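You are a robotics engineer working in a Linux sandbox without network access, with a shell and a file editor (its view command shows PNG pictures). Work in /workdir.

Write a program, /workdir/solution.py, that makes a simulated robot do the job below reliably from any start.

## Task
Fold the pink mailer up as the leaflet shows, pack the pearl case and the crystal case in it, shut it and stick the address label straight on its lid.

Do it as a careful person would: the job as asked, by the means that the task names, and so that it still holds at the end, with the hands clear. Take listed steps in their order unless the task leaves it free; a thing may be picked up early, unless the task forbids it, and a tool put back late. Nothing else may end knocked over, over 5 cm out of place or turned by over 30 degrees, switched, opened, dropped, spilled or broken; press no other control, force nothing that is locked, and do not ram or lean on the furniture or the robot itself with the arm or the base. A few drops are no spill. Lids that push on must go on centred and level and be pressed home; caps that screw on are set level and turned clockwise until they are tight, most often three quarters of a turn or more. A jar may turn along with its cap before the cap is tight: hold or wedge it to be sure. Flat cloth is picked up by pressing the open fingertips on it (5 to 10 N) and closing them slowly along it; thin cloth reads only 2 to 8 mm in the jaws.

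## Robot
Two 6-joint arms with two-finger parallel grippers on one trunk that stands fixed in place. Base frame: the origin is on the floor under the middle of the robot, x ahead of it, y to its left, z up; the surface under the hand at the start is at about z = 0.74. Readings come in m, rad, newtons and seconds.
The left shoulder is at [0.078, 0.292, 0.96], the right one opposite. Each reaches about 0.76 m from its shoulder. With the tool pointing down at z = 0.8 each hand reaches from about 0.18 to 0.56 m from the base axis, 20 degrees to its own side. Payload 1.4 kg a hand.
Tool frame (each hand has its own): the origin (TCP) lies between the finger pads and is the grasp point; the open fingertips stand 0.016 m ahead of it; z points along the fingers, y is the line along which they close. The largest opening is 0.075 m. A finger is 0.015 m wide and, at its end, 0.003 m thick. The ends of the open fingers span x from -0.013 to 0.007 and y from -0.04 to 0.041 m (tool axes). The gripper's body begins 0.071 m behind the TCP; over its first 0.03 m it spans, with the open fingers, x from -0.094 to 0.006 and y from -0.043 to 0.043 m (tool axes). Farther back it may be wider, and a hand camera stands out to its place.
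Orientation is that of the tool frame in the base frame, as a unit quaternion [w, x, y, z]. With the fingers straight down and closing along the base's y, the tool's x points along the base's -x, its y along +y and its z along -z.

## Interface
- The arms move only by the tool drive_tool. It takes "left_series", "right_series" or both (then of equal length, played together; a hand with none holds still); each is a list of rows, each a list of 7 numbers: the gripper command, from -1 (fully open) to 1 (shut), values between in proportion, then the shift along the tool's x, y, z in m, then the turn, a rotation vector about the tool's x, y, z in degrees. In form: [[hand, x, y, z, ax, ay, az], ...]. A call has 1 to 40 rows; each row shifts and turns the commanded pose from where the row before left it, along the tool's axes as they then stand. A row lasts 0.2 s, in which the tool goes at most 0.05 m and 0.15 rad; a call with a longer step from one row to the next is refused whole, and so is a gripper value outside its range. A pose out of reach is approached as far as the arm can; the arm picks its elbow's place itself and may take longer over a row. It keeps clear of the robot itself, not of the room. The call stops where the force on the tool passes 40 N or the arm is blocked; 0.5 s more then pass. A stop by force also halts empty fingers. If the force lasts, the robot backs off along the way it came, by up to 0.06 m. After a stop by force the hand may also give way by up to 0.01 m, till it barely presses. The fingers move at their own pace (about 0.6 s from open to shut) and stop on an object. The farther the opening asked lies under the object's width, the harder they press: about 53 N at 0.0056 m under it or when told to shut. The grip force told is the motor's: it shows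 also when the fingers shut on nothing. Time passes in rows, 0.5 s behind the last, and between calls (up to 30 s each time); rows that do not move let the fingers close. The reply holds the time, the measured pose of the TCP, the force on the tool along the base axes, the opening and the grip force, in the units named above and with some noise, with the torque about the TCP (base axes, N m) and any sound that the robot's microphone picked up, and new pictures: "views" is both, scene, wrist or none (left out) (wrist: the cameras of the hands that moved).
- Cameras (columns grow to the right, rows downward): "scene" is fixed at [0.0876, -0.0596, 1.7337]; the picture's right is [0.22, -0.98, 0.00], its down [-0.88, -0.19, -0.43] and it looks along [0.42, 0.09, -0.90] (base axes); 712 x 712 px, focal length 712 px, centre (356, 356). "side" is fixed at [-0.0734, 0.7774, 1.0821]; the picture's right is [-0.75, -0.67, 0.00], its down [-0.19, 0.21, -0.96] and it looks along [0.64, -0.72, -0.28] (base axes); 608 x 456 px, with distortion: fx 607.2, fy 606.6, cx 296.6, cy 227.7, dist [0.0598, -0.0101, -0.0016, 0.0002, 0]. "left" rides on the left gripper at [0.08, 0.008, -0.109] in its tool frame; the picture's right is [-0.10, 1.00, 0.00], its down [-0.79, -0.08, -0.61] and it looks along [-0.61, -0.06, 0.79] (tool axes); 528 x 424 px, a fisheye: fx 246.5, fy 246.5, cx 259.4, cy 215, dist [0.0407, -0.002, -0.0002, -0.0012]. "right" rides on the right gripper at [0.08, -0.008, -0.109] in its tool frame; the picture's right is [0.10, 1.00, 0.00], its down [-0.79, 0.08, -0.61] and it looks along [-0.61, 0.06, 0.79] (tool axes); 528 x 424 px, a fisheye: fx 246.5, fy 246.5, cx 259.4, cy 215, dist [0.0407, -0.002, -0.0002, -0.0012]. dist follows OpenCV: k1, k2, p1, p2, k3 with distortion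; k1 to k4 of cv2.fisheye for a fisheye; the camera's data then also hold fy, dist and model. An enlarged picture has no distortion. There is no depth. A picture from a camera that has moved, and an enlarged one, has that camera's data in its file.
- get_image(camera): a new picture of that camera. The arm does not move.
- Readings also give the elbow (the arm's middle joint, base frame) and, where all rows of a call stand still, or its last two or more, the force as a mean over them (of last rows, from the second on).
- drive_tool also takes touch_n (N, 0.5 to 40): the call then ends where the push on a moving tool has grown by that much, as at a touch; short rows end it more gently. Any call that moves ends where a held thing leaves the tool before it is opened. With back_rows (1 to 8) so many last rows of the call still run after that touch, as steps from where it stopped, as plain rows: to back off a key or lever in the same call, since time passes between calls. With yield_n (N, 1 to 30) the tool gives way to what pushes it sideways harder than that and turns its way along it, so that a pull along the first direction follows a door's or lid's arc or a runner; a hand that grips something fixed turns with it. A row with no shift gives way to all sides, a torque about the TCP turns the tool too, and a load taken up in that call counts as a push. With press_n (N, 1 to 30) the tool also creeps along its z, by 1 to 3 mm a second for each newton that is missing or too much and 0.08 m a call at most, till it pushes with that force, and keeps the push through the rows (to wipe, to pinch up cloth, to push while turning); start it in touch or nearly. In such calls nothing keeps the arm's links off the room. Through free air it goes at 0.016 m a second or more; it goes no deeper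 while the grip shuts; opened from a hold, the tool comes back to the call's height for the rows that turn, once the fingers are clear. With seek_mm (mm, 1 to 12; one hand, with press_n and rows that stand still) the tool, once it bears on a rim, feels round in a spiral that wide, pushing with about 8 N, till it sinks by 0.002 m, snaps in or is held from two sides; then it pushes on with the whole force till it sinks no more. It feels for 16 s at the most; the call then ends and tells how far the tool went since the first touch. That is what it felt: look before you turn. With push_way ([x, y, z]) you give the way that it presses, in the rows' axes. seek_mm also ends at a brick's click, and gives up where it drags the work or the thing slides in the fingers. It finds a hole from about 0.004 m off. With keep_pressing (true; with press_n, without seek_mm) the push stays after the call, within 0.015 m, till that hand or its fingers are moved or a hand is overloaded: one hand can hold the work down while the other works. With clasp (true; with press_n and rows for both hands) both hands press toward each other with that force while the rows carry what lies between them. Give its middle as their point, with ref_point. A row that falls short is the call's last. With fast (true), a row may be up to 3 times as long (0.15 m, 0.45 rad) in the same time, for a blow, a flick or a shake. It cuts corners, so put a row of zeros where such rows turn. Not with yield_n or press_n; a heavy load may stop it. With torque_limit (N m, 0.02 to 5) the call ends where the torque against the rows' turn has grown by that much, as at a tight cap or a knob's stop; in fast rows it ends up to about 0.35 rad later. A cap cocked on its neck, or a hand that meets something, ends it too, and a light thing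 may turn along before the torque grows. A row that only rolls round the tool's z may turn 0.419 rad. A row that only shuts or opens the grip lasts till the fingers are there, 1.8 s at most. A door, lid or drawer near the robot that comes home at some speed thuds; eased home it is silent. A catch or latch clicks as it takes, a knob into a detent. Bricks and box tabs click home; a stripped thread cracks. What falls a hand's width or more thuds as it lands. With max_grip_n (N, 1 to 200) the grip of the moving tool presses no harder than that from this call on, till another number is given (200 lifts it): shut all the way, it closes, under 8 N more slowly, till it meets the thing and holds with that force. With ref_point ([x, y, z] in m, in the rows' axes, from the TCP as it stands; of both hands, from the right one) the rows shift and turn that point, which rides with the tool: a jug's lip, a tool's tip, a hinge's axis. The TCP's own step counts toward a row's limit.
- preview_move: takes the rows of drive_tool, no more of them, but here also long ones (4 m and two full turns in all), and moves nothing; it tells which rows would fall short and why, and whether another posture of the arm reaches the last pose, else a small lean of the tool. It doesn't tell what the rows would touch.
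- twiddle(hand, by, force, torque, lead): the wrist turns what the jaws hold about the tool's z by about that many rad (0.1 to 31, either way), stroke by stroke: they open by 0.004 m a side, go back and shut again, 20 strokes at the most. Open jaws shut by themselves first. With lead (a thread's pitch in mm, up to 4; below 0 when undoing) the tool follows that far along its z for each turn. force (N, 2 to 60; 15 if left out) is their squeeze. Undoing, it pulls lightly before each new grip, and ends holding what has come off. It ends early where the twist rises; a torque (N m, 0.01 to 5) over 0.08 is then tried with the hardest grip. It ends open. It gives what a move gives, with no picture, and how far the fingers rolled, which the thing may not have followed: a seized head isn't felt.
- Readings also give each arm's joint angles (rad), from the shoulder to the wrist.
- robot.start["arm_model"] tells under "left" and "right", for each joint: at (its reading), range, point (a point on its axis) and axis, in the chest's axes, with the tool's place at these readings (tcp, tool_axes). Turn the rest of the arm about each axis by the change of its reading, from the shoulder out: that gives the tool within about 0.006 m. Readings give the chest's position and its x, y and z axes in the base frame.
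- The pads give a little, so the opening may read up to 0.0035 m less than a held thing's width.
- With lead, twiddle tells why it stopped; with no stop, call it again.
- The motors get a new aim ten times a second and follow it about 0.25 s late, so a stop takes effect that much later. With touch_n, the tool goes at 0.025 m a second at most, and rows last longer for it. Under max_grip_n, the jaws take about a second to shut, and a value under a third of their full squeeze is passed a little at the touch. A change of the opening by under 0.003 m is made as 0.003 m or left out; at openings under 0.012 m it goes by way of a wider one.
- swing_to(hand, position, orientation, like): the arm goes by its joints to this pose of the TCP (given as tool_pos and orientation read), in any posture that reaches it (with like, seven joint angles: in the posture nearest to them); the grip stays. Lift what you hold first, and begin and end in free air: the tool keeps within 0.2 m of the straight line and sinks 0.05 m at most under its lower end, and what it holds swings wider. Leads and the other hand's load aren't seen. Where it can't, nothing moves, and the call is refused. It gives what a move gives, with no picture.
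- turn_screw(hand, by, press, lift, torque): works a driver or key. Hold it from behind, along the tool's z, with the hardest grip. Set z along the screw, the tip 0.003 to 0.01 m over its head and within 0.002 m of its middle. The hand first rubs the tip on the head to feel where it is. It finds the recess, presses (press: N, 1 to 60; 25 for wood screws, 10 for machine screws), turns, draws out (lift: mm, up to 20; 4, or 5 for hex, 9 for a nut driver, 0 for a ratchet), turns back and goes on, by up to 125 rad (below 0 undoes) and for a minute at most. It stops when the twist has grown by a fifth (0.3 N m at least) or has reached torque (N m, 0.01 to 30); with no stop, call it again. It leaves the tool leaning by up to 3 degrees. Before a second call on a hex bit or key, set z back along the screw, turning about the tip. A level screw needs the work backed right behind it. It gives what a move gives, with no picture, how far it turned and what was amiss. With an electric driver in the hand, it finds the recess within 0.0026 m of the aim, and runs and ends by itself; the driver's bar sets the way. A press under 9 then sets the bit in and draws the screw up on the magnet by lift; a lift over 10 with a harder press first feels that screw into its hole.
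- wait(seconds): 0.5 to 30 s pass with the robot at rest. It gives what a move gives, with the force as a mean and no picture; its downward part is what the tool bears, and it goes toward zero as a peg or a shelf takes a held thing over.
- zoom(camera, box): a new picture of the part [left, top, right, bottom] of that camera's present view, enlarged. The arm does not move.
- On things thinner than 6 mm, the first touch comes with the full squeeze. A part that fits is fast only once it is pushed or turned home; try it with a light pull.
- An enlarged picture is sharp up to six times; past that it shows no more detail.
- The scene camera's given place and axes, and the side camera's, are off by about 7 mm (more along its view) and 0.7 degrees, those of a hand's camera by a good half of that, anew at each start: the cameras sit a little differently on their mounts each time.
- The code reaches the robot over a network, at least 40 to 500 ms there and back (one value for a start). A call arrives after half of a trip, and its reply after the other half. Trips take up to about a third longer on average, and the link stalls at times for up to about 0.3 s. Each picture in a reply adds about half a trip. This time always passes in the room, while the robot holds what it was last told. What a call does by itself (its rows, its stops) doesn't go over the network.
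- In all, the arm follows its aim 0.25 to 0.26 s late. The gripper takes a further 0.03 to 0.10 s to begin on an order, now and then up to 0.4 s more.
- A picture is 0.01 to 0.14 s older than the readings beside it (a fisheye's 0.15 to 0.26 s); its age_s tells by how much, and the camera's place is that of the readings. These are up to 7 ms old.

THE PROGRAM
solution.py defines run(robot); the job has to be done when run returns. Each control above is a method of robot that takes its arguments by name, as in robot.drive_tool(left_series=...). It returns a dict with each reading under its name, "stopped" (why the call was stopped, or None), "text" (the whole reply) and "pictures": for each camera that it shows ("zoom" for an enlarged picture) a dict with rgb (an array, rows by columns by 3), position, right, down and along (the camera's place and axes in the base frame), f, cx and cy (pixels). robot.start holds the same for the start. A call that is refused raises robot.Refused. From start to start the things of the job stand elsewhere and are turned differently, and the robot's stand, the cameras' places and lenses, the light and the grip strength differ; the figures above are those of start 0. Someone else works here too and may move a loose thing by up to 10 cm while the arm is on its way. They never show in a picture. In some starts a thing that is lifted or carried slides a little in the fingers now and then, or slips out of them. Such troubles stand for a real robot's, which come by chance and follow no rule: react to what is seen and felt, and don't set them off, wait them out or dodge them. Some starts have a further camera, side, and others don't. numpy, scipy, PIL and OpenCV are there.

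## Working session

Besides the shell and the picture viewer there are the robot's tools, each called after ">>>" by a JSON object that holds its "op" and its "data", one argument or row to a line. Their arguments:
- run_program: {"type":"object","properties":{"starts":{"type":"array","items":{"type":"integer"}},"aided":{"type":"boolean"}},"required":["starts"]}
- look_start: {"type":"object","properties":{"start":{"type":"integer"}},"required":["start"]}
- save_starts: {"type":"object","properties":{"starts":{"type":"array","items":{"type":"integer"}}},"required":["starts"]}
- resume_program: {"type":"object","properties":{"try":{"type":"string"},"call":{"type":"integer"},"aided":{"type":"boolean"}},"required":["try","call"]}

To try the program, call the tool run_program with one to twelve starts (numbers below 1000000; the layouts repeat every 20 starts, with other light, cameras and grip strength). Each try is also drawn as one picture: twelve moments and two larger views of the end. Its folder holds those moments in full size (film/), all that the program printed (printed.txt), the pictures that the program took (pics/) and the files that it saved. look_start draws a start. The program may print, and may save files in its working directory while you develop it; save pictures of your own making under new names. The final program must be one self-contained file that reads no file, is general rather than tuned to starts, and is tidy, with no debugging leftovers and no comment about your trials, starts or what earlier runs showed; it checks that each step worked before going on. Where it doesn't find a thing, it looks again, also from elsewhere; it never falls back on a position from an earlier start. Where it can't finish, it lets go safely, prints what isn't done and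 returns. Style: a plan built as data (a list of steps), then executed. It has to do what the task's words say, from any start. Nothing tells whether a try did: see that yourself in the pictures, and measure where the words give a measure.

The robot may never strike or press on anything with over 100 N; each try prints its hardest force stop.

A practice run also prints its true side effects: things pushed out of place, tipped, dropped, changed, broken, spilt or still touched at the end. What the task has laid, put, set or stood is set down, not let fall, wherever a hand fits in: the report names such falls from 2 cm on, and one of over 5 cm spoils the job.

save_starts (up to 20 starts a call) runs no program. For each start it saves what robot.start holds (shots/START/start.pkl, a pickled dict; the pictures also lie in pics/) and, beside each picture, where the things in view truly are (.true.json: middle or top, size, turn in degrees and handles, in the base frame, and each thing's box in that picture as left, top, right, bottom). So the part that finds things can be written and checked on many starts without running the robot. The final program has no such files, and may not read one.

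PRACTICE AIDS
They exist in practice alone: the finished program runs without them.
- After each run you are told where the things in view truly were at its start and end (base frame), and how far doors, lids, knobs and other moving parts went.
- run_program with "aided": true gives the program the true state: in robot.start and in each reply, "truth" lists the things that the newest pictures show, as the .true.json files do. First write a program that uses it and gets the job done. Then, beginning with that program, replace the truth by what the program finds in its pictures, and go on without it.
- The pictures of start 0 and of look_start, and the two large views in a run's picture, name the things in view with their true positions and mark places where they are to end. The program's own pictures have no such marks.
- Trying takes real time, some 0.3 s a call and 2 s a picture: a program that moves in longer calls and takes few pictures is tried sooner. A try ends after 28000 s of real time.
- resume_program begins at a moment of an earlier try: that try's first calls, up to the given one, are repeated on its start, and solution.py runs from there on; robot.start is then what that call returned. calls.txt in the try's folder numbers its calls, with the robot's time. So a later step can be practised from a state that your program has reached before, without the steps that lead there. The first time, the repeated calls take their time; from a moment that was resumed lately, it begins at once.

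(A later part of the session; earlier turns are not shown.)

```bash
cd /workdir/dev; sed -n 1,330p p_job.py
```

```text
# ---------------------------------------------------------------- carrying moves out

TRAY_FLOOR = (0.16, 0.1, 0.02)     # where a case is clear of the wings and the tuck flap
APART = 0.02        # the two wrists have to keep this far apart, m
AMPLE = 0.014       # more room than this is no better, m
STATIONS = np.array([(x, y, yaw) for x in np.arange(0.27, 0.45, 0.01) for y in np.arange(-0.14, 0.15, 0.02)
                     for yaw in range(-138, -47, 6)])
SPOTS = np.array([(x, y, 0) for x in np.arange(0.25, 0.66, 0.025) for y in np.arange(-0.55, 0.56, 0.025)])
AROUND = np.mgrid[-0.27:0.271:0.005, -0.27:0.271:0.005].reshape(2, -1).T
BEARINGS = [(0, 0, 0), (60, 0, 0), (-70, 0, 0), (0, 20, 180), (0, 15, 90), (-70, 15, 0)]    # body, tilt and lean of a left hand that slides things
FOLLOWING = 0.62    # the share of the fingertips' way that a thing under them follows
POSTS = [(0.35, 0.25, 0), (0.30, 0.42, 70), (0.42, 0.19, 0), (0.30, 0.17, -50)]    # where the left hand looks round from: x, y, body
DETOURS = list(product((0, -0.07, -0.15, 0.06), (0, 0.08, 0.16), (0, 0.05, 0.11)))


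def rehearse(moves, before=()):
    """The poses that moves lead each hand through, and those that the two hands have at once: [{hand: (tips, axes, gaps)}]."""
    def unlike(a, b):
        return np.linalg.norm(a.tip - b.tip) + 0.1 * np.linalg.norm(a.axes - b.axes) + abs(a.gap - b.gap)

    now, kept = dict(before), {}
    for verb, hand, aims, _ in moves:
        for i, one in enumerate(aims, 1):
            now[hand] = completed(one, now.get(hand, one))
            for hands, least in (((hand,), 0.002 if i == len(aims) else 0.01), (HANDS, 0.025)):
                if now.keys() >= set(hands) and all(sum(unlike(now[h], old[h]) for h in hands) > least for old in kept.setdefault(hands, [])):
                    kept[hands].append(dict(now))
        if verb in ('leave', 'spare'):
            now.pop(hand, None)
    return [{h: [np.array([old[h][i] for old in frames]) for i in range(3)] for h in hands} for hands, frames in kept.items()]


def in_batches(rate, poses):
    """`rate(poses)`, worked out for a few poses at a time to spare the memory."""
    return np.concatenate([rate(poses[i:i + 64]) for i in range(0, len(poses), 64)])


def differing(a, b):
    """About how far (m) the mailer's rim moves between two poses."""
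    return np.linalg.norm((a - b)[..., :2], axis=-1) + 0.002 * np.abs(wrap((a - b)[..., 2]))


def moved(one, pose):
    """An aim of a thing's own frame in the base frame."""
    origin, axes = placed(pose)
    changes = {'tip': lambda v: origin + axes @ v, 'axes': lambda v: axes @ v, 'push': lambda v: np.r_[axes @ v[:3], axes @ v[3:]]}
    return one._replace(**{key: change(getattr(one, key)) for key, change in changes.items() if getattr(one, key) is not None})


class Job:
    """What is known about the things, and the means to move among them."""

    def __init__(self, robot):
        self.rig = Rig(robot)
        self.poses = {}
        self.angles = self.seen = dict.fromkeys(CREASES, 0.0)   # as they should be now, and as they were last seen
        self.locked, self.packed = set(), set()
        self.room = None
        self.busy = {}      # the hands that touch something, with their last aims in that thing's frame
        self.kept = None    # the one of them that must not let go
        self.carried = {}   # what each hand carries
        self.seat = None    # where the feeder presented the label
        self.pinch = None
        self.working = []   # the creases that the present step bends

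    def fingertip(self, hand):
        """Where a hand is in the mailer's frame."""
        origin, axes = placed(self.poses['mailer'])
        return axes.T @ (self.rig.where(hand)[0] - origin)

    def blocks(self, but=None):
        """The cases that lie on the table."""
        return {name: Block(self.poses[name], size) for name, size in CASES.items()
                if name not in (but, *self.packed, *self.carried.values())}

    def state(self):
        return np.r_[self.poses['mailer'], [self.angles[name] for name in CREASES]]

    def card(self):
        return cKDTree(in_room(self.poses['mailer'], card_points(self.angles)))

    def lookout(self, hand):
        return Aim(np.array([0.36 - SIGN[hand] * 0.04, np.clip(self.poses['mailer'][1], -0.1, 0.1) + SIGN[hand] * 0.25, 0.93]),
                   stance(0, 6, 180), 0.0 if hand in self.carried else OPENING)

    def leeway(self, hand, tips, axes, gaps, blocks=(), card=None):
        """By how much (m) each of these poses of a hand is within reach and clear of everything."""
        arm = self.rig.arms[hand]
        postures = arm.read_at(tips, axes)
        balls = hull(tips, axes, gaps)
        clear = np.fmin(self.room.clearance(balls), from_blocks(BEAM[:1], hull(*arm.pose(postures), gaps))) - 0.005
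        clear = np.minimum(clear, from_blocks(blocks, balls))
        if card:
            clear = np.minimum(clear, card.query(balls, distance_upper_bound=0.08)[0])
        ends = balls[..., FINGERTIPS, :]
        footing = np.where(ends[..., 2] < TABLE + 0.008, on_map(self.room.top, ends) - 0.006, 1.0)
        barred = [np.linalg.norm(tips - bad.tip, axis=-1) + 0.06 * np.linalg.norm(axes - bad.axes, axis=(-2, -1)) - 0.02 for bad in self.rig.barred[hand]]
        return np.min([(clear - BALLS).min(-1), footing.min(-1), 0.25 * (arm.margin(postures) - 0.04), *barred], 0)

    def slack(self, rehearsal, poses, blocks=(), card=None):
        """The least leeway of rehearsed moves, for each pose of the thing that they are meant for."""
        def room(some):
            turns = placed(some)[1][:, None]
            there = {hand: (in_room(some, tips), turns @ axes, gaps) for hand, (tips, axes, gaps) in part.items()}
            rooms = AMPLE + 4 * (apart(self.rig.arms, there) - APART) if len(part) == 2 else self.leeway(*part, *there[min(part)], blocks, card)
            return rooms.min(1, initial=1.0)

        least = np.full(len(poses), 1.0)
        for part in sorted(rehearsal, key=len):
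            hopeful = least > -0.01
            if hopeful.any():
                least[hopeful] = np.minimum(least[hopeful], in_batches(room, poses[hopeful]))
        return least

    def perform(self, moves, thing='mailer'):
        for verb, hand, aims, options in (move for move in moves if move.verb != 'spare'):
            for one in aims:
                self.busy[hand] = completed(one, self.busy.get(hand, one))
            arguments = [hand, [moved(one, self.poses[thing]) for one in aims]] if hand else []
            getattr(self, verb)(*arguments, **options)

    def swing(self, hand, goal, rest=0):
        """Take the freest of many ways to the goal."""
        rig, card, blocks, other = self.rig, self.card(), self.blocks().values(), self.rig.aim[OTHER[hand]]
        rig.correct(hand, -rig.arms[hand].shift)
        tips, axes = rig.arms[hand].arc(rig.aim[hand][:2], goal[:2], 0.04)
        if np.isnan(tips).any():
            rig.bar(hand, goal)
        bump = np.sin(np.linspace(0, np.pi, len(tips) + 1)[1:, None])
        ways = np.array([tips + np.minimum(steep * bump, 1) * detour * [1, SIGN[hand], 1] for steep in (2, 1) for detour in DETOURS])
        turns = np.broadcast_to(axes, ways.shape + (3,))
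        room = np.minimum(self.leeway(hand, ways, turns, goal.gap, blocks, card),
                          apart(rig.arms, {hand: (ways, turns, goal.gap), OTHER[hand]: other[:3]}) - APART)
        if hand in self.carried:
            room = np.minimum(room, card.query(ways, distance_upper_bound=0.08)[0] - 0.04)
        strain = np.clip(0.02 - rig.arms[hand].margin(rig.arms[hand].read_at(ways, turns)), 0, None)
        best = np.argmin((np.clip(AMPLE - room, 0, None) ** 2 + 10 * strain).sum(1) + 2e-4 * np.abs(ways - tips).max(1).sum(1))
        log_way(hand, room[best], best)
        way = [Aim(tip, turned, goal.gap, FREE) for tip, turned in zip(ways[best], axes)]
        rig.travel({hand: way[(len(way) - 1) % 2::2]}, rest=rest, carrying=hand in self.carried)

    def withdraw(self, hand):
        if hand not in self.busy and np.linalg.norm(self.rig.aim[hand].tip - self.lookout(hand).tip) > 0.05:
            self.swing(hand, self.lookout(hand), rest=2)

    def approach(self, hand, aims, by):
        self.withdraw(OTHER[hand])
        self.swing(hand, aims[0], rest=2)
        if by:
            self.glance(hand, by)

    def play(self, ways, **options):
        stop = self.rig.play(ways, carrying=bool(self.carried.keys() & ways.keys()), **options)
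        if stop:
            raise Trouble(f'a hand was stopped: {stop}')

    def go(self, hand, aims, settle=False, **options):
        self.play({hand: aims}, **options)
        if settle:
            self.rig.settle(hand)

    def leave(self, hand, aims, **options):
        self.carried.pop(hand, None)
        if aims:
            self.go(hand, aims, **options)
        self.busy.pop(hand, None)
        self.kept = None if self.kept == hand else self.kept
        self.swing(hand, self.lookout(hand), rest=2)

    def expect(self, fact, otherwise):
        if not fact:
            raise Trouble(otherwise)

    def bearing(self, hand, _):
        self.expect(np.linalg.norm(self.rig.where(hand)[0] - self.rig.aim[hand].tip) < 0.014, f'the {hand} hand has missed its hold')

    def keep(self, hand, _):
        self.expect(self.holds(hand, CARD), 'the card is not in the fingers')
        self.kept = hand

    def creased(self, bent):
        self.angles = self.angles | bent

    def hold(self, seconds):
        self.rig.call('wait', seconds=seconds)

    def holds(self, hand, width):
        return -np.interp(width, [0.002, 0.04], [0.001, 0.007]) < self.rig.gap(hand) - width < 0.003

    def held(self, hand, _, name, width):
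        self.expect(self.holds(hand, width), f'the {name} is not in the fingers')
        self.carried[hand] = name

    def sticky(self, hand, _):
        self.carried[hand] = 'label'

    def recover(self):
        """Let go of whatever the hands touch, but not of the label, and draw them back."""
        if self.kept and not self.holds(self.kept, CARD):
            self.kept = None
        for hand in sorted(self.busy.keys() - {self.kept}, key=self.rig.gap, reverse=True):
            now = self.rig.aim[hand]
            gap = 0.0 if self.carried.get(hand) == 'label' else min(max(self.rig.gap(hand), now.gap) + 0.012, OPENING)
            ways = now.tip + np.array([(0.045, 0.035), (0.045, 0), (0, 0.035), (0.015, 0)]) @ [UP, -now.axes[:, 2]]
            clear = ways[np.argmax(np.minimum(self.leeway(hand, ways, np.array([now.axes] * 4), gap), 0.005))]
            self.rig.play({hand: [Aim(push=FREE), Aim(gap=gap, rows=3), Aim(clear)]}, step=0.015, max_grip_n=200 if gap else 30)
            if gap:
                self.carried.pop(hand, None)
            del self.busy[hand]
            self.withdraw(hand)

    # ------------------------------------------------------------ looking

    def glance(self, hand, name):
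        """Check from close by that a thing is still in its place, and learn how far the hand is off there."""
        view, pose, tip = self.rig.see(hand), self.poses[name], self.rig.aim[hand].tip
        if name == 'mailer':
            edges, kind = card_edges([view], self.state()), OF_CARD
        elif name == 'label':
            edges, kind = label_edges([view], pose, FEEDER[2]), OF_LABEL
        else:
            edges, kind = case_edges([view], name, pose, self.state()), OF_BLOCK
        shift, share = seeming_shift(view, edges[0], kind, tip)
        log_glance(self, hand, name, view, shift, share)
        if share < 0.35 or np.linalg.norm(shift) > (0.015 if share > 0.6 else 0.008):
            raise Trouble(f'the {name} is not where it was')
        self.rig.correct(hand, -shift)

    def close_views(self):
        """What the free hands' cameras and the fixed ones show of the mailer."""
        free = [hand for hand in HANDS if hand not in self.busy]
        for hand in free:
            self.withdraw(hand)
        points = in_room(self.poses['mailer'], card_points(self.angles, True))
        return [view for view in [self.rig.see(hand) for hand in free] + [self.rig.see(name, points, 20) for name in self.rig.fixed] if view]

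    def look_round(self):
        """More and more views of the whole table, from one post after another."""
        free, views = [hand for hand in HANDS if hand not in self.busy], []
        for x, y, body in POSTS:
            posts = {hand: self.lookout(hand)._replace(tip=np.array([x, SIGN[hand] * y, 0.98]), axes=stance(SIGN[hand] * body, 10, 180)) for hand in free}
            self.rig.travel({hand: self.rig.direct(hand, post) for hand, post in posts.items()}, rest=2)
            views += [self.rig.see(name) for name in (*free, *self.rig.fixed)]
            yield views

    def look(self, bent=None):
        """Find the mailer anew; `bent` tells which creases should have changed, and to what."""
        bent, before, pose = bent or {}, self.seen, self.poses['mailer']
        raised = [name for name in CREASES if name in bent or abs(before[name]) > 4]
        self.creased(bent)
        for views in chain([self.close_views()], self.look_round()):
            fits = [find_card(views[-6:], pose, self.angles, bent)]
            if any(abs(before[name] - angle) > 20 for name, angle in bent.items()):
                fits += [fit for fit in [find_card(views[-6:], pose, before, bent)] if fit[2] > fits[0][2] + 0.05]
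            if fits[-1][2] < 0.68:
                fits += [find_card(views[-6:], start, before, raised) for start in (pose, pink_middle(views, pose, before))]
            found, angles, share = max(fits, key=lambda fit: fit[2])
            log_look(self, views[-6:], bent, found, angles, share)
            if share > 0.58:
                self.poses['mailer'] = found
                self.angles = self.seen = snapped(angles, self.locked)
                return views
        raise Trouble('the mailer is not to be seen')

    def locate(self, *names, least=1):
        """Find cases or the label anew, from at least so many posts."""
        missing = set(names)
        for count, views in enumerate(self.look_round(), 1):
            for name in sorted(missing) if count >= least else ():
                pose, share = find_label(views) if name == 'label' else find_case(views, name, self.state(), self.poses.get(name))
                log_locate(self, views, name, pose, share)
                near = share and np.linalg.norm((pose - self.poses.get(name, pose))[:2]) < 0.12
                if share > (0.5 if count == len(POSTS) else 0.7 if near else 0.85):
                    self.poses[name] = pose
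                    missing.remove(name)
            if not missing:
                return views
        raise Trouble(f'the {missing.pop()} is not to be seen')

    # ------------------------------------------------------------ making room for a step

    def lying(self, poses, blocks=()):
        """By how much the mailer, folded as it is, would keep clear of things and on the table at these poses."""
        def room(some):
            there = in_room(some, points)
            clear = np.minimum(self.room.clearance(there), from_blocks(blocks, there))
            return np.minimum(clear.min(-1) - 0.002, on_map(self.room.top, in_room(some, base)).min(-1) + 0.015)

        points, base = np.vstack([card_points(self.angles, True), card_points(self.angles)]), card_points({}, True)[:4]
        points = points[np.unique((points / 0.015).round(), axis=0, return_index=True)[1]]
        return in_batches(room, poses.reshape(-1, 3)).reshape(poses.shape[:-1])

    def rating(self, aims, poses, blocks=()):
        rating = self.lying(poses, blocks)
        fit = rating > min(-0.005, np.median(rating))
        if fit.any():
            rating[fit] = np.minimum(rating[fit], self.slack(aims, poses[fit], blocks))
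        return np.where(fit, np.minimum(rating, AMPLE), -1.0)

    def route(self, goal):
        """Poses that lead the mailer to the goal, bulging as far as it takes to pass things by."""
        start, middle = self.poses['mailer'], np.array([[0, 0.043, 0]])
        spin = wrap(goal[2] - start[2])
        ends = in_room(np.array([start, goal]), middle)[:, 0]
        t = np.linspace(0, 1, int(max(abs(spin) / 5, np.linalg.norm(ends[1] - ends[0]) / 0.012)) + 3)[:, None]
        turned = start * UP + t * spin * UP
        straight = turned + ends[0] + t * (ends[1] - ends[0]) - in_room(turned, middle)[:, 0]
        bulges = np.array([(x, y, 0) for x in np.arange(-0.08, 0.09, 0.02) for y in np.arange(-0.08, 0.09, 0.02)])
        routes = straight + np.sin(np.pi * t) * bulges[:, None]
        cost = (np.clip(0.018 - self.lying(routes), 0, None) ** 2).mean(1) + 2e-4 * np.linalg.norm(bulges, axis=1)
        return routes[cost.argmin()]

    def make_room(self, moves):
        """Shift the mailer, and any case that is in the way, till the moves can be made."""
        aims, stations = rehearse(moves, self.busy), STATIONS
        for _ in range(16):
            here, blocks = self.poses['mailer'], self.blocks()
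            if self.rating(aims, here[None], blocks.values())[0] >= 0:
                return
            poses = np.vstack([stations, here])
            far = np.abs(np.c_[poses[:, :2] - here[:2], poses[:, 1], wrap(poses[:, 2] + 90)]) @ [0.02, 0.02, 0.03, 0.0002]
            rating = self.rating(aims, poses, blocks.values())
            if not self.busy and (rating - far).max() < 0.75 * AMPLE - far.min():
                rating = np.maximum(rating, self.rating(aims, poses) - 0.25 * AMPLE)
            goal = poses[np.argmax(rating - far)]
            log('  room', here.round(3), '->', goal.round(3), f'rating {rating[np.argmax(rating - far)] * 1000:.0f}')
            if self.rating(aims, goal[None])[0] < 0:
                break
```

```bash
cd /workdir/dev; sed -n 331,667p p_job.py
```

```text
            route = self.route(goal)
            swept = np.vstack([in_room(route, card_points(self.angles)).reshape(-1, 3)] + [
                hull(in_room(goal, tips), placed(goal)[1] @ axes, gaps).reshape(-1, 3) for part in aims for tips, axes, gaps in part.values()])
            crowding = [name for name, block in blocks.items() if from_blocks([block], swept).min() < 0.012]
            if crowding and not self.busy:
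                self.stow(crowding, swept)
                self.look()
                continue
            self.shift(route)
            self.look()
            if differing(self.poses['mailer'], here) < 0.004:
                stations = stations[differing(stations, goal) > 0.025]
        raise Trouble('there is no room to work on the mailer')

    def shift(self, route):
        """Take the mailer along the route, or along its first part: by its front wall if that stands free."""
        if self.busy:
            return self.tow(route)
        reach = {hand: np.cumprod(self.slack(rehearse(take_front(hand)), route) > 0).sum() for hand in HANDS}
        hand, shut = max(reach, key=reach.get), self.angles['lid'] > 45
        if shut or self.angles['front'] < 70 or reach[hand] < 3:
            return self.drag('mailer', route, card_points(self.angles) + CARD / 2 * UP, 0.0545 if shut else CARD)
        self.perform(take_front(hand))
        self.tow(route[:reach[hand]])
        self.perform(release_front(hand))

    def tow(self, route):
        """Lead the mailer along the route with the hand that holds it."""
        (hand, grip), = self.busy.items()
        self.go(hand, [moved(grip._replace(push=FREE), pose) for pose in route] + [moved(grip, route[-1])], step=0.008, rest=2)
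        self.poses['mailer'] = route[-1]

    def strokes(self, name, route, points, height):
        """For each hand, ways to bear on a thing's level top while it goes along the route: (steps that work, tips, axes)."""
        top = cKDTree(points[np.abs(points[:, 2] - height) < 0.003, :2])
        off = cKDTree(AROUND[top.query(AROUND)[0] > 0.007])
        raised = cKDTree(np.vstack([points[points[:, 2] > height + 0.004], UP]))
        spots = top.data[np.unique((top.data / 0.025).round(), axis=0, return_index=True)[1]]
        way = [np.c_[spots, np.full(len(spots), height)]]
        for a, b in zip(route, route[1:]):
            way.append(way[-1] + (in_room(b, way[-1]) - in_room(a, way[-1])) @ placed(b)[1] * (1 / FOLLOWING - 1))
        tips, (origins, turns) = in_room(route, way), placed(route)
        gone = np.linalg.norm(tips - tips[0], axis=-1)
        footing = np.minimum(off.query(np.array(way)[..., :2])[0] - 0.014 - 0.1 * gone, 0.12 - gone)
        strokes = {hand: [] for hand in HANDS}
        for hand, (body, tilt, lean) in product(set(HANDS) - set(self.carried), BEARINGS):
            axes = stance(SIGN[hand] * body, tilt, SIGN[hand] * lean)
            ends = tips + 0.005 * np.sin(np.radians(tilt)) * UP
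            balls = (hull(ends, axes, 0.014) - origins[:, None, None]) @ turns[:, None]
            rooms = [self.leeway(hand, ends + over * UP, np.broadcast_to(axes, ends.shape + (3,)), 0.014, self.blocks(name).values())
                     for over in (0, 0.07)] + [footing, (raised.query(balls, distance_upper_bound=0.06)[0] - BALLS).min(-1) - 0.004]
            steps = np.cumprod(np.min(rooms, 0) > 0, 0).sum(0)
            strokes[hand] += [(count, ends[:, i], axes) for i, count in enumerate(steps) if count > 2]
        return strokes

    def drag(self, name, route, points, height):
        """Slide a thing along the first part of the route under the fingertips: of both hands if they can, for one cannot turn it."""
        strokes = self.strokes(name, route, points, height)
        teams = [(0.01 * one[0], {hand: one}) for hand in HANDS for one in strokes[hand]]
        teams += [(min(a[0], b[0]) + 25 * min(np.linalg.norm(a[1][0] - b[1][0]), 0.24), {'left': a, 'right': b})
                  for a in strokes['left'] for b in strokes['right'] if a[1][0, 1] > b[1][0, 1] + 0.09]
        for _, team in sorted(teams, key=lambda team: -team[0]):
            count = min(steps for steps, _, _ in team.values())
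            poses = {hand: (tips[:count], np.array([axes] * count), 0.014) for hand, (_, tips, axes) in team.items()}
            if len(team) == 1 or apart(self.rig.arms, poses).min() > APART:
                break
        else:
            raise Trouble(f'no hand can slide the {name}')
        log('  drag', name, count, 'of', len(route), [(h, t[0].round(2), a[0][:, 0].round(1)) for h, (t, a, _) in poses.items()])

        def over(hand, i, height, force=0, pull=0, rows=1):
            tips, axes, gap = poses[hand]
            return Aim(tips[i] + height * UP, axes[i], gap, push(pull * unit(tips[i] - tips[i - 1]) - force * UP), rows)

        for hand in team:
            self.swing(hand, over(hand, 0, 0.07))
        self.busy.update(dict.fromkeys(team))
        self.play({h: [over(h, 0, 0.005), over(h, 0, 0, rows=2), over(h, 0, 0, 5.5)] for h in team}, rest=1)
        self.play({h: [over(h, i, 0, 5.5, 3.3) for i in range(1, count)] for h in team}, step=0.012, rest=2)
        self.poses[name] = route[count - 1]
        self.play({h: [over(h, -1, 0, 3), over(h, -1, 0), over(h, -1, 0.07)] for h in team})
        for hand in team:
            self.leave(hand, [])

    # ------------------------------------------------------------ moving the cases

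    def ways_to_take(self, name, candidates):
        """Those of the grips by which the case can be taken, each with its leeway."""
        pose, blocks, card = self.poses[name][None], self.blocks(name).values(), self.card()
        rated = [(self.slack(rehearse(take(name, grip, 2)), pose, blocks, card)[0], grip) for grip in candidates]
        return [(min(room, AMPLE), grip) for room, grip in rated if room > 0]

    def carry(self, name, grip, goal, floor=0):
        """Take a case to the goal, or back to where it was if it cannot be set down there."""
        start = self.poses[name]
        try:
            self.perform(take(name, grip), name)
            self.poses[name] = goal
            self.perform(put(name, grip, floor), name)
        except Trouble:
            if grip.hand in self.carried and self.holds(grip.hand, grip.width / 1000):
                self.poses[name] = start
                self.play({grip.hand: [Aim(np.r_[self.rig.aim[grip.hand].tip[:2], TABLE + CARRY / 1000], push=FREE)]})
                self.perform(put(name, grip), name)
            self.carried.clear()
            raise

    def stow(self, names, swept):
        """Set one of these cases down well away from the swept points, where it will be easy to pack."""
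        self.locate(*names)
        away = cKDTree(swept[swept[:, 2] < TABLE + 0.06, :2]).query(SPOTS[:, :2])[0]
        for name in names:
            blocks, card, free = self.blocks(name).values(), self.card(), self.bare(name)
            merit = np.minimum(away, 0.14) - 0.15 * np.linalg.norm(SPOTS[:, :2] - self.poses[name][:2], axis=1)
            spots = SPOTS[np.argsort(-np.where((free > 0.055) & (away > 0.055), merit, -1))[:30]]
            goals = (spots[:, None] + np.arange(0, 180, 20)[:, None] * UP).reshape(-1, 3)
            handy = np.max([self.slack(rehearse(take(name, grip)), goals, blocks, card) for grip in grips(name, [PACKING_LEAN])], 0)
            for _, grip in sorted(self.ways_to_take(name, grips(name, (20, 35, 5, 50, -15), True)), key=lambda way: -way[0]):
                both = np.concatenate([goals, goals + 180 * UP])
                room = np.minimum(self.slack(rehearse(put(name, grip)), both, blocks, card), np.tile(handy, 2))
                if room.max() > 0.005:
                    goal = both[np.argmax(np.minimum(room, AMPLE) - 0.0003 * np.tile(np.arange(len(goals)) // 9, 2))]
                    log('  stow', name, self.poses[name].round(3), grip, goal.round(3))
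                    return self.carry(name, grip, goal)
        self.fetch(names[0])

    def bare(self, name):
        """How much bare table there is round each spot, if this case is not counted."""
        places = SPOTS + TABLE * UP
        return np.min([on_map(self.room.top, places), self.room.clearance(places), from_blocks(self.blocks(name).values(), places) - 0.02], 0)

    def fetch(self, name):
        """Slide a case that no hand can take to the nearest spot where one can."""
        start, blocks, card = self.poses[name], self.blocks(name).values(), self.card()
        goals = SPOTS[(self.bare(name) > 0.045) & (card.query(SPOTS + TABLE * UP)[0] > 0.05)] + start * UP
        room = np.max([self.slack(rehearse(take(name, grip, 2)), goals, blocks, card) for grip in grips(name, (35, 5))], 0)
        goal = goals[np.argmax(np.minimum(room, AMPLE) - 0.15 * np.linalg.norm(goals - start, axis=1))]
        length, width, height = CASES[name]
        top = AROUND[(np.abs(AROUND) < [length / 2, width / 2]).all(1)]
        self.drag(name, np.linspace(start, goal, 12), np.c_[top, np.full(len(top), height)], height)


# ---------------------------------------------------------------- the steps; each one checks that it has worked

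def measure(job):
    job.poses['mailer'] = calibrate(job.rig)


def survey(job):
    views = job.locate('label', *CASES, least=3)
    job.room = Room(views, job.poses['mailer'], Block(feeder_pose(job.poses['label']), FEEDER))
    job.look()


def bend(job, wanted, moves, *arguments):
    """Make the moves unless the creases are at the wanted angles already: {crease: (least, usual, most)}."""
    def amiss():
        return [name for name, (least, _, most) in wanted.items() if not least <= job.angles[name] <= most]

    job.working = list(wanted)
    if amiss():
        job.make_room(moves(job, *arguments))
        job.perform(moves(job, *arguments))
        job.look({name: usual for name, (_, usual, _) in wanted.items()})
    for name in amiss():
        raise Trouble(f'the {name} stands at {job.angles[name]:.0f} degrees')


def lock(job, hand, moves):
    """Roll a side wall over and lock it."""
    job.working = ['back'] + [f'{hand} {name}' for name in ('outer', 'top', 'inner')]
    if job.kept or not latched(job):
        job.make_room(moves(job))
        job.perform(moves(job))
    job.look(dict.fromkeys(job.working, 89.7))
    if min(job.angles['back'], job.angles[f'{hand} outer']) < 80:
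        job.rig.clicks = 0
        raise Trouble(f'the {hand} wall has not locked')
    job.locked.add(hand)
    job.angles = job.seen = snapped(job.angles, job.locked)


def pack(job, name, place):
    """Take a case and set it down on the tray's floor, `place` mm right of the middle."""
    def in_tray(grip):
        return np.r_[in_room(job.poses['mailer'], [(place / 1000, 0.004, 0)])[0, :2], job.poses['mailer'][2] + 90 - grip.body]

    for _ in range(5):
        job.locate(name)
        corners = in_room(job.poses[name], [(x, y, 0) for x in (-0.5, 0.5) for y in (-0.5, 0.5)] * np.array(CASES[name]))
        if from_blocks([Block(job.poses['mailer'], TRAY_FLOOR, -0.01)], corners).max() < 0:
            return job.packed.add(name)
        job.make_room([go('left', *[aim((place, 4, z), pointing(0, PACKING_LEAN, 180), 55) for z in (7, CARRY)])])
        ways = [(min(room, job.slack(rehearse(put(name, grip, 1.6)), in_tray(grip)[None])[0]), grip)
                for room, grip in job.ways_to_take(name, grips(name, [PACKING_LEAN]))]
        room, grip = max(ways, default=(0, None))
        log('  pack', name, room, grip)
        if room > 0:
            job.carry(name, grip, in_tray(grip), 1.6)
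        else:
            job.stow([name], job.card().data)
        job.look()
    raise Trouble(f'the {name} is not in the mailer')


def choose_pinch(job):
    """The first of the roomiest ways to take the label by which it can also be laid on the lid."""
    job.room.feeder = Block(feeder_pose(job.seat), np.subtract(FEEDER, 0.014))     # now the fingers have to come close to it
    rooms = {pinch: min(job.slack(rehearse(peel(pinch)), job.seat[None])[0], 0.005) for pinch in PINCHES}
    for pinch in sorted(rooms, key=rooms.get, reverse=True):
        if rooms[pinch] > -0.015 and job.rating(rehearse(stick(pinch)), STATIONS).max() > 0.005:
            log('  pinch', pinch, rooms[pinch])
            return pinch
    raise Trouble('no hand can reach the label')


def label_on_feeder(job, views):
    """Where the label lies, at its seat or behind it, and how well the views bear that out."""
    way = heading(job.seat[2] + 90)
    pose, share = max((fit_label(views, job.seat + back * way) for back in np.arange(0, 0.05, 0.012)), key=lambda fit: fit[1])
    face = in_room(pose, list(product(np.linspace(-0.022, 0.022, 5), np.linspace(-0.01, 0.03, 5), FEEDER[2:])))
    return pose, share * (max(view.sample(view.colours.white, view.project(face)).mean() for view in views) > 0.6)


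def slipped_back(job):
    """Find the label anew. Returns how far (mm) it has slipped back from where its feeder presented it."""
    for views in job.look_round() if job.seat is not None else ():
        pose, share = label_on_feeder(job, views)
        log_locate(job, views, 'label', pose, share)
        if share > 0.7:
            job.poses['label'] = pose
            return 1000 * (pose - job.seat) @ heading(pose[2] + 90)
    before = job.poses['label']
    job.locate('label')
    found, job.poses['label'] = job.poses['label'], before
    job.expect(np.linalg.norm((found - before)[:2]) < 0.12, 'the label is not on its feeder')
    job.poses['label'] = job.seat = found
    return 0


def peel_label(job):
    if not job.carried:
        job.expect(slipped_back(job) < 12, 'the label has slipped back on its feeder')
        job.pinch = choose_pinch(job)
        job.make_room(stick(job.pinch))
        job.perform(peel(job.pinch), 'label')
        job.busy.clear()
        job.withdraw(job.pinch.hand)
    share = label_on_feeder(job, [job.rig.see(name) for name in (job.pinch.hand, *job.rig.fixed)])[1]
    log('  note left on feeder', round(share, 2))
    if share > 0.5:
        job.carried.clear()
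        raise Trouble('the label is still on its feeder')


def label_on_lid(job):
    """Where on the lid the label lies (mm)."""
    views, (origin, axes) = job.look(), placed(job.poses['mailer'])
    pose, share = fit_label(views, np.r_[(origin + axes @ np.r_[LABEL_AT, 0] / 1000)[:2], job.poses['mailer'][2]], LID_TOP / 1000)
    log_case(job, views, 'label', (pose, share))
    if share < 0.4:
        raise Trouble('the label is not on the lid')
    return 1000 * (axes.T @ (placed(pose)[0] - origin))[:2]


def stick_label(job):
    if job.carried:
        job.make_room(stick(job.pinch))
        job.perform(stick(job.pinch))
    label_on_lid(job)


def smooth_label(job):
    middle = label_on_lid(job)
    job.make_room(smooth('left', middle))
    job.perform(smooth('left', middle))
    label_on_lid(job)


# ---------------------------------------------------------------- the plan

PLAN = [('measure the arms against the mailer', measure),
        ('look round', survey),
        *[(f'loosen the {h} inner wall', bend, {f'{h} inner': (13, 19, 180)}, flip, h, f'{h} inner', 0, 0, 42) for h in HANDS],
        *[step for h in HANDS for step in (
            (f'lift the {h} back ear', bend, {f'{h} back ear': (6.5, 10, 180)}, flip, h, f'{h} back ear', 72, 0, 33),
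            (f'fold the {h} back ear', bend, {f'{h} back ear': (88, 98, 125)}, sweep, h, f'{h} back ear', 74, 0, 25, 0, 163,
             (-SIDE[h] * 45, -20), pointing(0, 15, SIDE[h] * 90), 1.2))],
        ('lift the front wall', bend, {'front': (11, 18, 180)}, flip, 'left', 'front', -70, -90, 35),
        ('raise the front wall', bend, {'front': (81, 89, 98)}, sweep, 'left', 'front', -66, -90, 1, 75, 159, (55, 0), pointing(0, 32, -90), 3.5),
        *[(f'fold the {h} front ear', bend, {f'{h} front ear': (86, 98, 135)}, fold_front_ear, h) for h in HANDS[::-1]],
        ('lift the back wall', bend, {'back': (24, 35, 95)}, lift_back),
        ('lock the left side wall', lock, 'left', lock_left),
        ('lock the right side wall', lock, 'right', lock_right),
        ('pack the crystal case', pack, 'crystal case', 30),
        ('pack the pearl case', pack, 'pearl case', -30),
        *[(f'fold the {h} wing', bend, {f'{h} wing': (83, 91, 100)}, fold_wing, h) for h in HANDS[::-1]],
        ('fold the tuck flap', bend, {'tuck': (52, 62, 130), 'lid': (-40, -12, 40)}, fold_tuck),
        ('shut the lid', bend, {'lid': (85, 90, 95)}, shut),
        ('peel the label off its feeder', peel_label),
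        ('lay the label on the lid', stick_label),
        ('press the label on', smooth_label)]
TRIES = 8


def attempt(job, step, *arguments):
    """Carry a step out, afresh after each trouble. Returns the last trouble, or None if the step is done."""
    job.working, job.rig.clicks, job.rig.barred = [], 0, {hand: [] for hand in HANDS}
    for count in range(TRIES):
        try:
            if count and job.room:
                job.recover()
                job.look({name: job.angles[name] for name in job.working})
            return step(job, *arguments)
        except Trouble as trouble:
            log('  TROUBLE', trouble)
            last = trouble
    return last


def let_go(job):
    """Leave everything lying, with the hands clear."""
    job.kept = None
    job.recover()
    if job.carried:
        job.perform(put_back(job.pinch), 'label')


def run(robot):
    job = Job(robot)
    for done, (name, *step) in enumerate(PLAN):
        trouble = attempt(job, *step)
        if trouble:
            print(f'Could not {name}: {trouble}. Not done: ' + '; '.join(name for name, *_ in PLAN[done:]) + '.')
            attempt(job, let_go)
            return
    print('The mailer is folded, packed, shut and labelled.')
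```

```bash
cd /workdir/dev; cat m_moves.py | sed -n '1,230p;319,433p'
```

```text
# ---------------------------------------------------------------- moves, as data in a thing's own frame

Move = namedtuple('Move', 'verb hand aims options')
NONE = np.zeros(3)


def aim(point, axes, gap=0.0, finger=NONE, force=NONE, rows=1):
    """An aim given in mm. With `finger`, the point is for the fingertip on that side; `force` is what it pushes with."""
    offset = axes[:, 1] * np.sign(axes[:, 1] @ finger) * gap / 2000
    return Aim(np.asarray(point) / 1000 - offset, axes, gap / 1000, push(force, offset), rows)


def pointing(body, tilt=0.0, lean=0.0):
    """A stance in the mailer's frame; its directions are counted from the mailer's y, toward its left."""
    return stance(body + 90, tilt, lean + 90)


def approach(hand, goal, by='mailer'):
    """Through free air, round whatever is in the way; from there the hand's camera checks where this thing is."""
    return Move('approach', hand, [goal], {'by': by})


def go(hand, *aims, **options):
    """Straight from aim to aim."""
    return Move('go', hand, aims, options)


def leave(hand, *aims, **options):
    """Like go; then the hand is free and returns to its lookout."""
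    return Move('leave', hand, aims, options)


def spare(hand, *aims):
    """Aims that are not gone to, but for which there has to be room."""
    return Move('spare', hand, aims, {})


def held(hand, name, width):
    """The fingers should now have a thing of this width (mm) between them."""
    return Move('held', hand, (), {'name': name, 'width': width / 1000})


def sticky(hand):
    """From here on the label may stick to this hand's fingers."""
    return Move('sticky', hand, (), {})


def bearing(hand):
    """The hand should now bear on something where it was aimed."""
    return Move('bearing', hand, (), {})


def keep(hand):
    """This hand's hold on the card is to outlast the step and any trouble."""
    return Move('keep', hand, (), {})


def expect(fact, otherwise):
    return Move('expect', None, (), {'fact': fact, 'otherwise': otherwise})


def hold(seconds=7):
    """A crease takes its set while it is held."""
    return Move('hold', None, (), {'seconds': seconds})


def look(**bent):
    """Find the mailer anew; the keywords tell which creases should have changed, and to what."""
    return Move('look', None, (), {'bent': {name.replace('_', ' '): angle for name, angle in bent.items()}})


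def creased(bent):
    """Wherever the moves end from here on, the creases will spring back to about these angles."""
    return Move('creased', None, (), {'bent': bent})


def crease(name, along):
    """A point of a flat flap's crease, the way the flap runs from there, and its length."""
    _, start, way, outline = PANELS[name]
    out = np.array([*way, 0.0])
    point = np.array([*start, 1.6]) + np.abs(np.cross(out, UP)) * along
    return point, out, ((np.array(outline) - start) @ way).max()


def if_small(deviation, most):
    """A felt deviation, or none if it is too large to be one, as when the moves are only rehearsed."""
    return deviation * (abs(deviation) < most)


def rest_angle(held):
    """Where a crease springs back to after it was held at this angle."""
    return 0.65 * (held - 12)


# ---------------------------------------------------------------- folding the tray

def flip(job, hand, name, along, body, most):
    """Lift a flat flap: one fingertip bears on the card inside the crease, the other on the flap's edge, and the hand rolls."""
    hinge, out, length = crease(name, along)
    press, squeezed, most = 18, 0.03, most - int(np.clip(job.angles[name], 0, 13))

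    def axes(angle):
        return turn(np.cross(out, UP), angle) @ pointing(body)

    def heel(height, force=0, rows=1):
        return aim(hinge + out * (length + 2.5) + (height - 1.6) * UP, axes(-2), length + 9.5, out, rows=rows)._replace(
            push=push(-force * UP, -0.008 * out))

    def toe(angle, force, opened=0, height=0, rows=1):
        span = inset * np.cos(np.radians(angle)) + np.sqrt(length ** 2 - (inset * np.sin(np.radians(angle))) ** 2) - angle / 30
        one = aim(spot + height * UP, axes(angle), span + opened, -out, -force * UP, rows)
        return one if opened else one._replace(gap=squeezed)

    inset, spot = 7, hinge - 7 * out
    yield spare(hand, toe(most + 2, 0, 1))
    yield approach(hand, heel(60))
    yield go(hand, heel(4), rest=2, settle=True)
    yield go(hand, heel(0, rows=2), heel(0, press), rest=1)
    yield go(hand, Aim(gap=squeezed), *[toe(a, press, rows=2) for a in (-2, -1.5, -1, -0.5)], rest=2, max_grip_n=7)
    inset += if_small(1000 * job.rig.gap(hand) - length - inset, 18)
    spot = hinge + out * (if_small((1000 * job.fingertip(hand) - hinge) @ out - (length - inset) / 2, 9) - inset)
    yield go(hand, *[toe(a, press) for a in (0, 1, *np.linspace(2, most, most // 3))], rest=1)
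    yield hold(5)
    yield go(hand, toe(most / 2, 0.6 * press), swing=0.08)
    yield leave(hand, toe(most / 2, 0, 10, 3, 3), toe(most / 2, 0, 10, 60), max_grip_n=200)


def sweep(job, hand, name, along, body, lean, gap, last, pin_at, pin_axes, force):
    """Get under a lifted flap and lay it over while the other hand pins the base: with the shut fingers, or with one finger's pad."""
    hinge, out, length = crease(name, along)
    axes, steep, thick = turn(np.cross(out, UP), -lean) @ pointing(body), (90 if gap else 101) - lean, 0.8 if gap else 2.5
    first, rest, helper = np.clip(job.angles[name], 6, 90), rest_angle(last), OTHER[hand]

    def way(angle):
        return out * np.cos(np.radians(angle)) + UP * np.sin(np.radians(angle))

    def at(angle, off=0, force=0, height=0, rows=1):
        edge, face = hinge - PIVOT * UP + length * way(angle), max(angle, steep)
        depth = np.interp(angle, [35, 70], [min(length * way(first)[2] - gap / 25, 12), 12])
        return aim(edge - depth * way(face) - (thick + off) * way(face + 90) + height * UP, axes, gap, out, force * way(face + 90), rows)

    def pin(height, force=0, rows=1):
        return aim((*pin_at, height), pin_axes, force=-force * UP, rows=rows)

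    yield approach(hand, at(first, 6, 0, 50))
    yield approach(helper, pin(85))
    yield go(helper, pin(6), pin(1.6, rows=2), pin(1.6, 14), rest=1)
    yield go(hand, at(first, 6), rest=1)
    yield go(hand, at(first, 0, force, rows=3), *[at(a, 0, force) for a in (*np.arange(first + 5, last, 5), last)], rest=2)
    yield hold()
    yield go(hand, *[at(a, 2) for a in np.linspace(last, rest - 5, 7)], at(rest - 5, 8), at(rest - 5, 10, 0, 55), rest=1)
    yield leave(helper, pin(1.6), pin(90))
    yield leave(hand)


def front_grip(hand, gap, height=0, force=0, rows=1):
    """An aim on the raised front wall, near this hand's end of it."""
    side = SIDE[hand]
    point = on_panel('front', (side * 42, -76.6 - height, PIVOT), {'front': 90})
    return aim(point, pointing(side * 90, 32, -side * 90), gap, force=-force * UP, rows=rows)


def take_front(hand):
    yield approach(hand, front_grip(hand, 32, 55))
    yield go(hand, front_grip(hand, 32), rest=1)
    yield go(hand, front_grip(hand, 0), rest=2, max_grip_n=30)
    yield go(hand, front_grip(hand, 0, force=4))


def steady_front(job):
    """Have the left hand hold the front wall, for the lid's weight tips the blank while the back wall is half up."""
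    if job.kept != 'left':
        yield from take_front('left')
        yield keep('left')
        yield look()


def release_front(hand):
    yield leave(hand, Aim(push=FREE), Aim(gap=0.024, rows=3), front_grip(hand, 24, 70))


def round_corner(hand, corner, inward, angle, off=0, force=0, rise=0, rows=1):
    """An aim that leads a flap round its upright crease at `corner` with one finger, the other one behind its wall."""
    side, c, s = SIDE[hand], np.cos(np.radians(angle)), np.sin(np.radians(angle))
    normal = -side * s * X + c * inward
    point = corner + side * (30 * c + 6) * X + (30 * s - 4 * np.clip(3 * c, 0, 1)) * inward + rise * UP - (1 + off) * normal
    gap = min(60, (point - corner) @ inward + 1.3 + np.interp(angle, [90, 135], [14, 0])) if angle > 60 else 45
    return aim(point, pointing(side * 90, 38, -side * 90), gap, inward, force * normal, rows)


def fold_front_ear(job, hand):
    def at(*how, **more):
        return round_corner(hand, np.array([SIDE[hand] * 89.4, -54, 23]), Y, *how, **more)

    yield from take_front(OTHER[hand])
    yield approach(hand, at(0, 18, rise=55))
    yield go(hand, at(0, 18), rest=1)
    yield go(hand, *[at(a, 0, np.interp(a, [0, 110, 135], [0.4, 1, 0])) for a in range(0, 136, 9)], rest=1)
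    yield go(hand, at(150, rows=2), at(163, rows=2)._replace(gap=0.012), rest=2)
    yield hold()
    yield go(hand, *[at(a, 1, rows=2) for a in (150, 130, 110, 95)], at(92, 6), at(92, 6, rise=50), rest=1)
    yield from release_front(OTHER[hand])
    yield leave(hand)


def ear_grip(wall, lean, gap, force=0, height=0, out=0, rows=1):
    """An aim on the right back ear, by which the right hand turns the back wall; `out` swings the ear outward."""
    point = on_panel('right back ear', (110.4, 78, PIVOT), {'back': wall, 'right back ear': 90 - out})
    return aim(point + height * UP, turn(UP, out) @ pointing(0, lean, 180), gap, force=-force * UP, rows=rows)


def turn_back(first, last):
    yield approach('right', ear_grip(first, -8, 26, height=50))
    yield go('right', ear_grip(first, -8, 26), rest=1, settle=True)
    yield go('right', ear_grip(first, -8, 0), rest=3, max_grip_n=200)
    yield go('right', *[ear_grip(a, a - first - 8, 0, 3) for a in np.linspace(first, last, 13)], rest=2)


def lift_back(job):
    """The first part of the back wall's way, which is more than the wrist can turn at once."""
    first = job.angles['back']
    yield from steady_front(job)
    yield from turn_back(first, 66)
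    yield hold()
    yield go('right', *[ear_grip(a, a - first - 8, 0, 1) for a in np.linspace(66, 35, 5)], rest=1)
    yield leave('right', ear_grip(35, 27 - first, 20, rows=3), ear_grip(35, 27 - first, 20, height=60))


def lock_right(job):
    def pin(height, force=0, rows=1):
        return aim((-74.7, 0, 58.1 + height), turn(Y, -62) @ pointing(-90), 40, force=-force * UP, rows=rows)

    def ears(x, height):
        return aim((x, 0, height), pointing(90, 38, -90), 44)

    yield approach('left', pin(35))
    yield go('left', pin(4), pin(-2, rows=2), pin(0, 10), rest=1)
    yield bearing('left')
    if job.angles['right outer'] < 20:      # an ear that stands out would stop the wall
        yield approach('right', ears(116, 70))
        yield go('right', ears(116, 22), ears(100, 22), ears(86, 22), rest=2)
        yield leave('right', ears(108, 22), ears(116, 70))
    yield from roll_side(job, 'right')
    yield leave('left', pin(0), pin(80))


# ---------------------------------------------------------------- folding the lid and shutting it

def fold_wing(job, hand, tight=23):
    side, helper = SIDE[hand], OTHER[hand]
    axes = pointing(-side * 90, 38, side * 90)

    def lid(gap, back, rows=1):
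        return aim(np.array([-side * 45, 53.4, 128]) - back * axes[:, 2], axes, gap, rows=rows)

    def at(*how, **more):
        return round_corner(hand, np.array([side * 82.4, 53.4, 122]), -Y, *how, **more)

    yield approach(helper, lid(36, 105))
    yield go(helper, lid(36, 0), rest=1, settle=True)
    yield go(helper, lid(0, 0), rest=2, max_grip_n=30)
    yield approach(hand, at(0, 10, rise=50))
    yield go(hand, at(0, 10), rest=1)
    yield go(hand, *[at(a, 0, np.interp(a, [0, 110, 135], [0.3, 1.5, 0])) for a in range(0, 136, 9)], rest=1)
    yield go(hand, aim((side * 40, 54.2, 122), at(0).axes, tight, Y, rows=4), rest=2)
    yield hold()
    yield leave(hand, *[at(a, 1, rows=2) for a in (135, 120, 105, 92, 82)], at(78, 6), at(78, 6, rise=45))
    yield leave(helper, lid(30, 0, 3), lid(30, 105))


def on_ridge(height, force=0, rows=1):
    """An aim for the left hand's upper fingertip on the locked left wall, where it pins the tray."""
    return aim((-88.5 - 0.7 * max(height - 5, 0), 0, 57 + height), turn(Y, -35) @ pointing(0), 12, X, -force * UP, rows)


def pin_ridge():
    yield approach('left', on_ridge(43))
    yield go('left', on_ridge(5), rest=1, settle=True)
    yield go('left', on_ridge(-3.5, rows=3), on_ridge(-2, 5, 2), on_ridge(0, 18), rest=1)
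    yield bearing('left')


def unpin_ridge():
    yield leave('left', on_ridge(0), on_ridge(63))


def fold_tuck(job):
    """Pinch the tuck flap down to its crease and turn it while the lid leans back."""
    def at(lid, tuck, gap, along=9, aside=0, rows=1):
        point = on_panel('tuck', (25 + aside, 207.3 + along, PIVOT), {'back': 89.4, 'lid': lid, 'tuck': tuck})
        return aim(point, turn(X, lid + tuck) @ pointing(90, 20, -90), gap, rows=rows)

    lid, tuck = job.angles['lid'], job.angles['tuck']
    yield from pin_ridge()
    yield approach('right', at(lid, tuck, 36, 20, 95))
    yield go('right', at(lid, tuck, 36, 20), at(lid, tuck, 36), rest=1, settle=True)
    yield go('right', at(lid, tuck, 0), rest=2, max_grip_n=40)
    yield go('right', *[at(*stage) for stage in np.linspace((lid, tuck, 0, 9), (-30, 106, 0, 5), 18)], rest=1)
    yield hold()
    yield leave('right', *[at(*stage) for stage in np.linspace((-30, 106, 0, 5), (-9, 58, 0, 5), 6)],
                at(-9, 58, 24, 5, rows=3), at(-9, 58, 24, 40, 20), at(-9, 58, 24, 45, 100))
    yield from unpin_ridge()


def shut(job):
    """Bring the lid down with the far fingertip while the near one curls the tuck flap in behind the front wall."""
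    def on(panel, along, lid, tuck=0):
        return on_panel(panel, (25, PANELS[panel][1][1] + along, 0), {'back': 91, 'lid': lid, 'tuck': tuck})

    def spanning(lid, along, near, force=NONE, rows=1):
        far = on('lid', along, lid)
        span = far - near
        load = 110 * np.radians(0.5 * lid + 10) * (lid > 0) / along * turn(X, lid) @ -Y
        axes = turn(X, np.degrees(np.arctan2(span[2], span[1]))) @ pointing(90, 10, -90)
        return aim((far + near) / 2 + UP, axes, min(np.linalg.norm(span), 75), rows=rows)._replace(
            push=push(load, span / 2000) + push(force, -span / 2000))

    def both(lid, tuck, along, out):
        return spanning(lid, along, on('tuck', out, lid, tuck), 87 * np.radians(max(tuck - 62, 0)) / out * turn(X, lid + tuck) @ -Y)

    def one(lid, along, lean=0, gap=75, rows=1):
        return spanning(lid, along, on('lid', along, lid) - gap * (turn(X, lean) @ Y), rows=rows)

    def slowly(*aims, step=0.004):
        return go('right', *aims, step=step, rest=2)

    begin, end = one(np.clip(job.angles['lid'], -15, 0) - 21, 88), one(90, 80)
    yield from pin_ridge()
    yield approach('right', begin._replace(tip=begin.tip + (0.11, 0, 0.035)))
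    yield slowly(begin._replace(tip=begin.tip + 0.035 * UP), begin, step=0.03)
    yield slowly(*[one(a, np.interp(a, [-15, 45], [80, 72]), np.interp(a, [0, 45], [0, -18])) for a in range(-15, 46, 5)], step=0.01)
    yield slowly(one(45, 72, -18, 54, 3), both(45, 62, 70, 35), step=0.006)
    yield slowly(*[both(*stage) for stage in np.linspace((45, 62, 70, 35), (47, 120, 67, 33), 11)[1:]], step=0.006)
    yield slowly(both(60, 117, 67, 31))
    yield slowly(both(66, 115, 67, 30))
    yield slowly(both(75, 112, 67, 28))
    yield slowly(one(76, 68, 25, 36), one(76, 68, 8, 36))
    yield slowly(one(77, 70, 5, 50), one(78, 76, 3, 72))
    yield slowly(one(85, 80), end)
    for force in (3, 6):
        yield slowly(end._replace(push=push(-force * UP, 0.0375 * Y)))
    yield leave('right', end._replace(push=FREE), Aim(end.tip + 0.07 * UP), step=0.01)
    yield from unpin_ridge()
```

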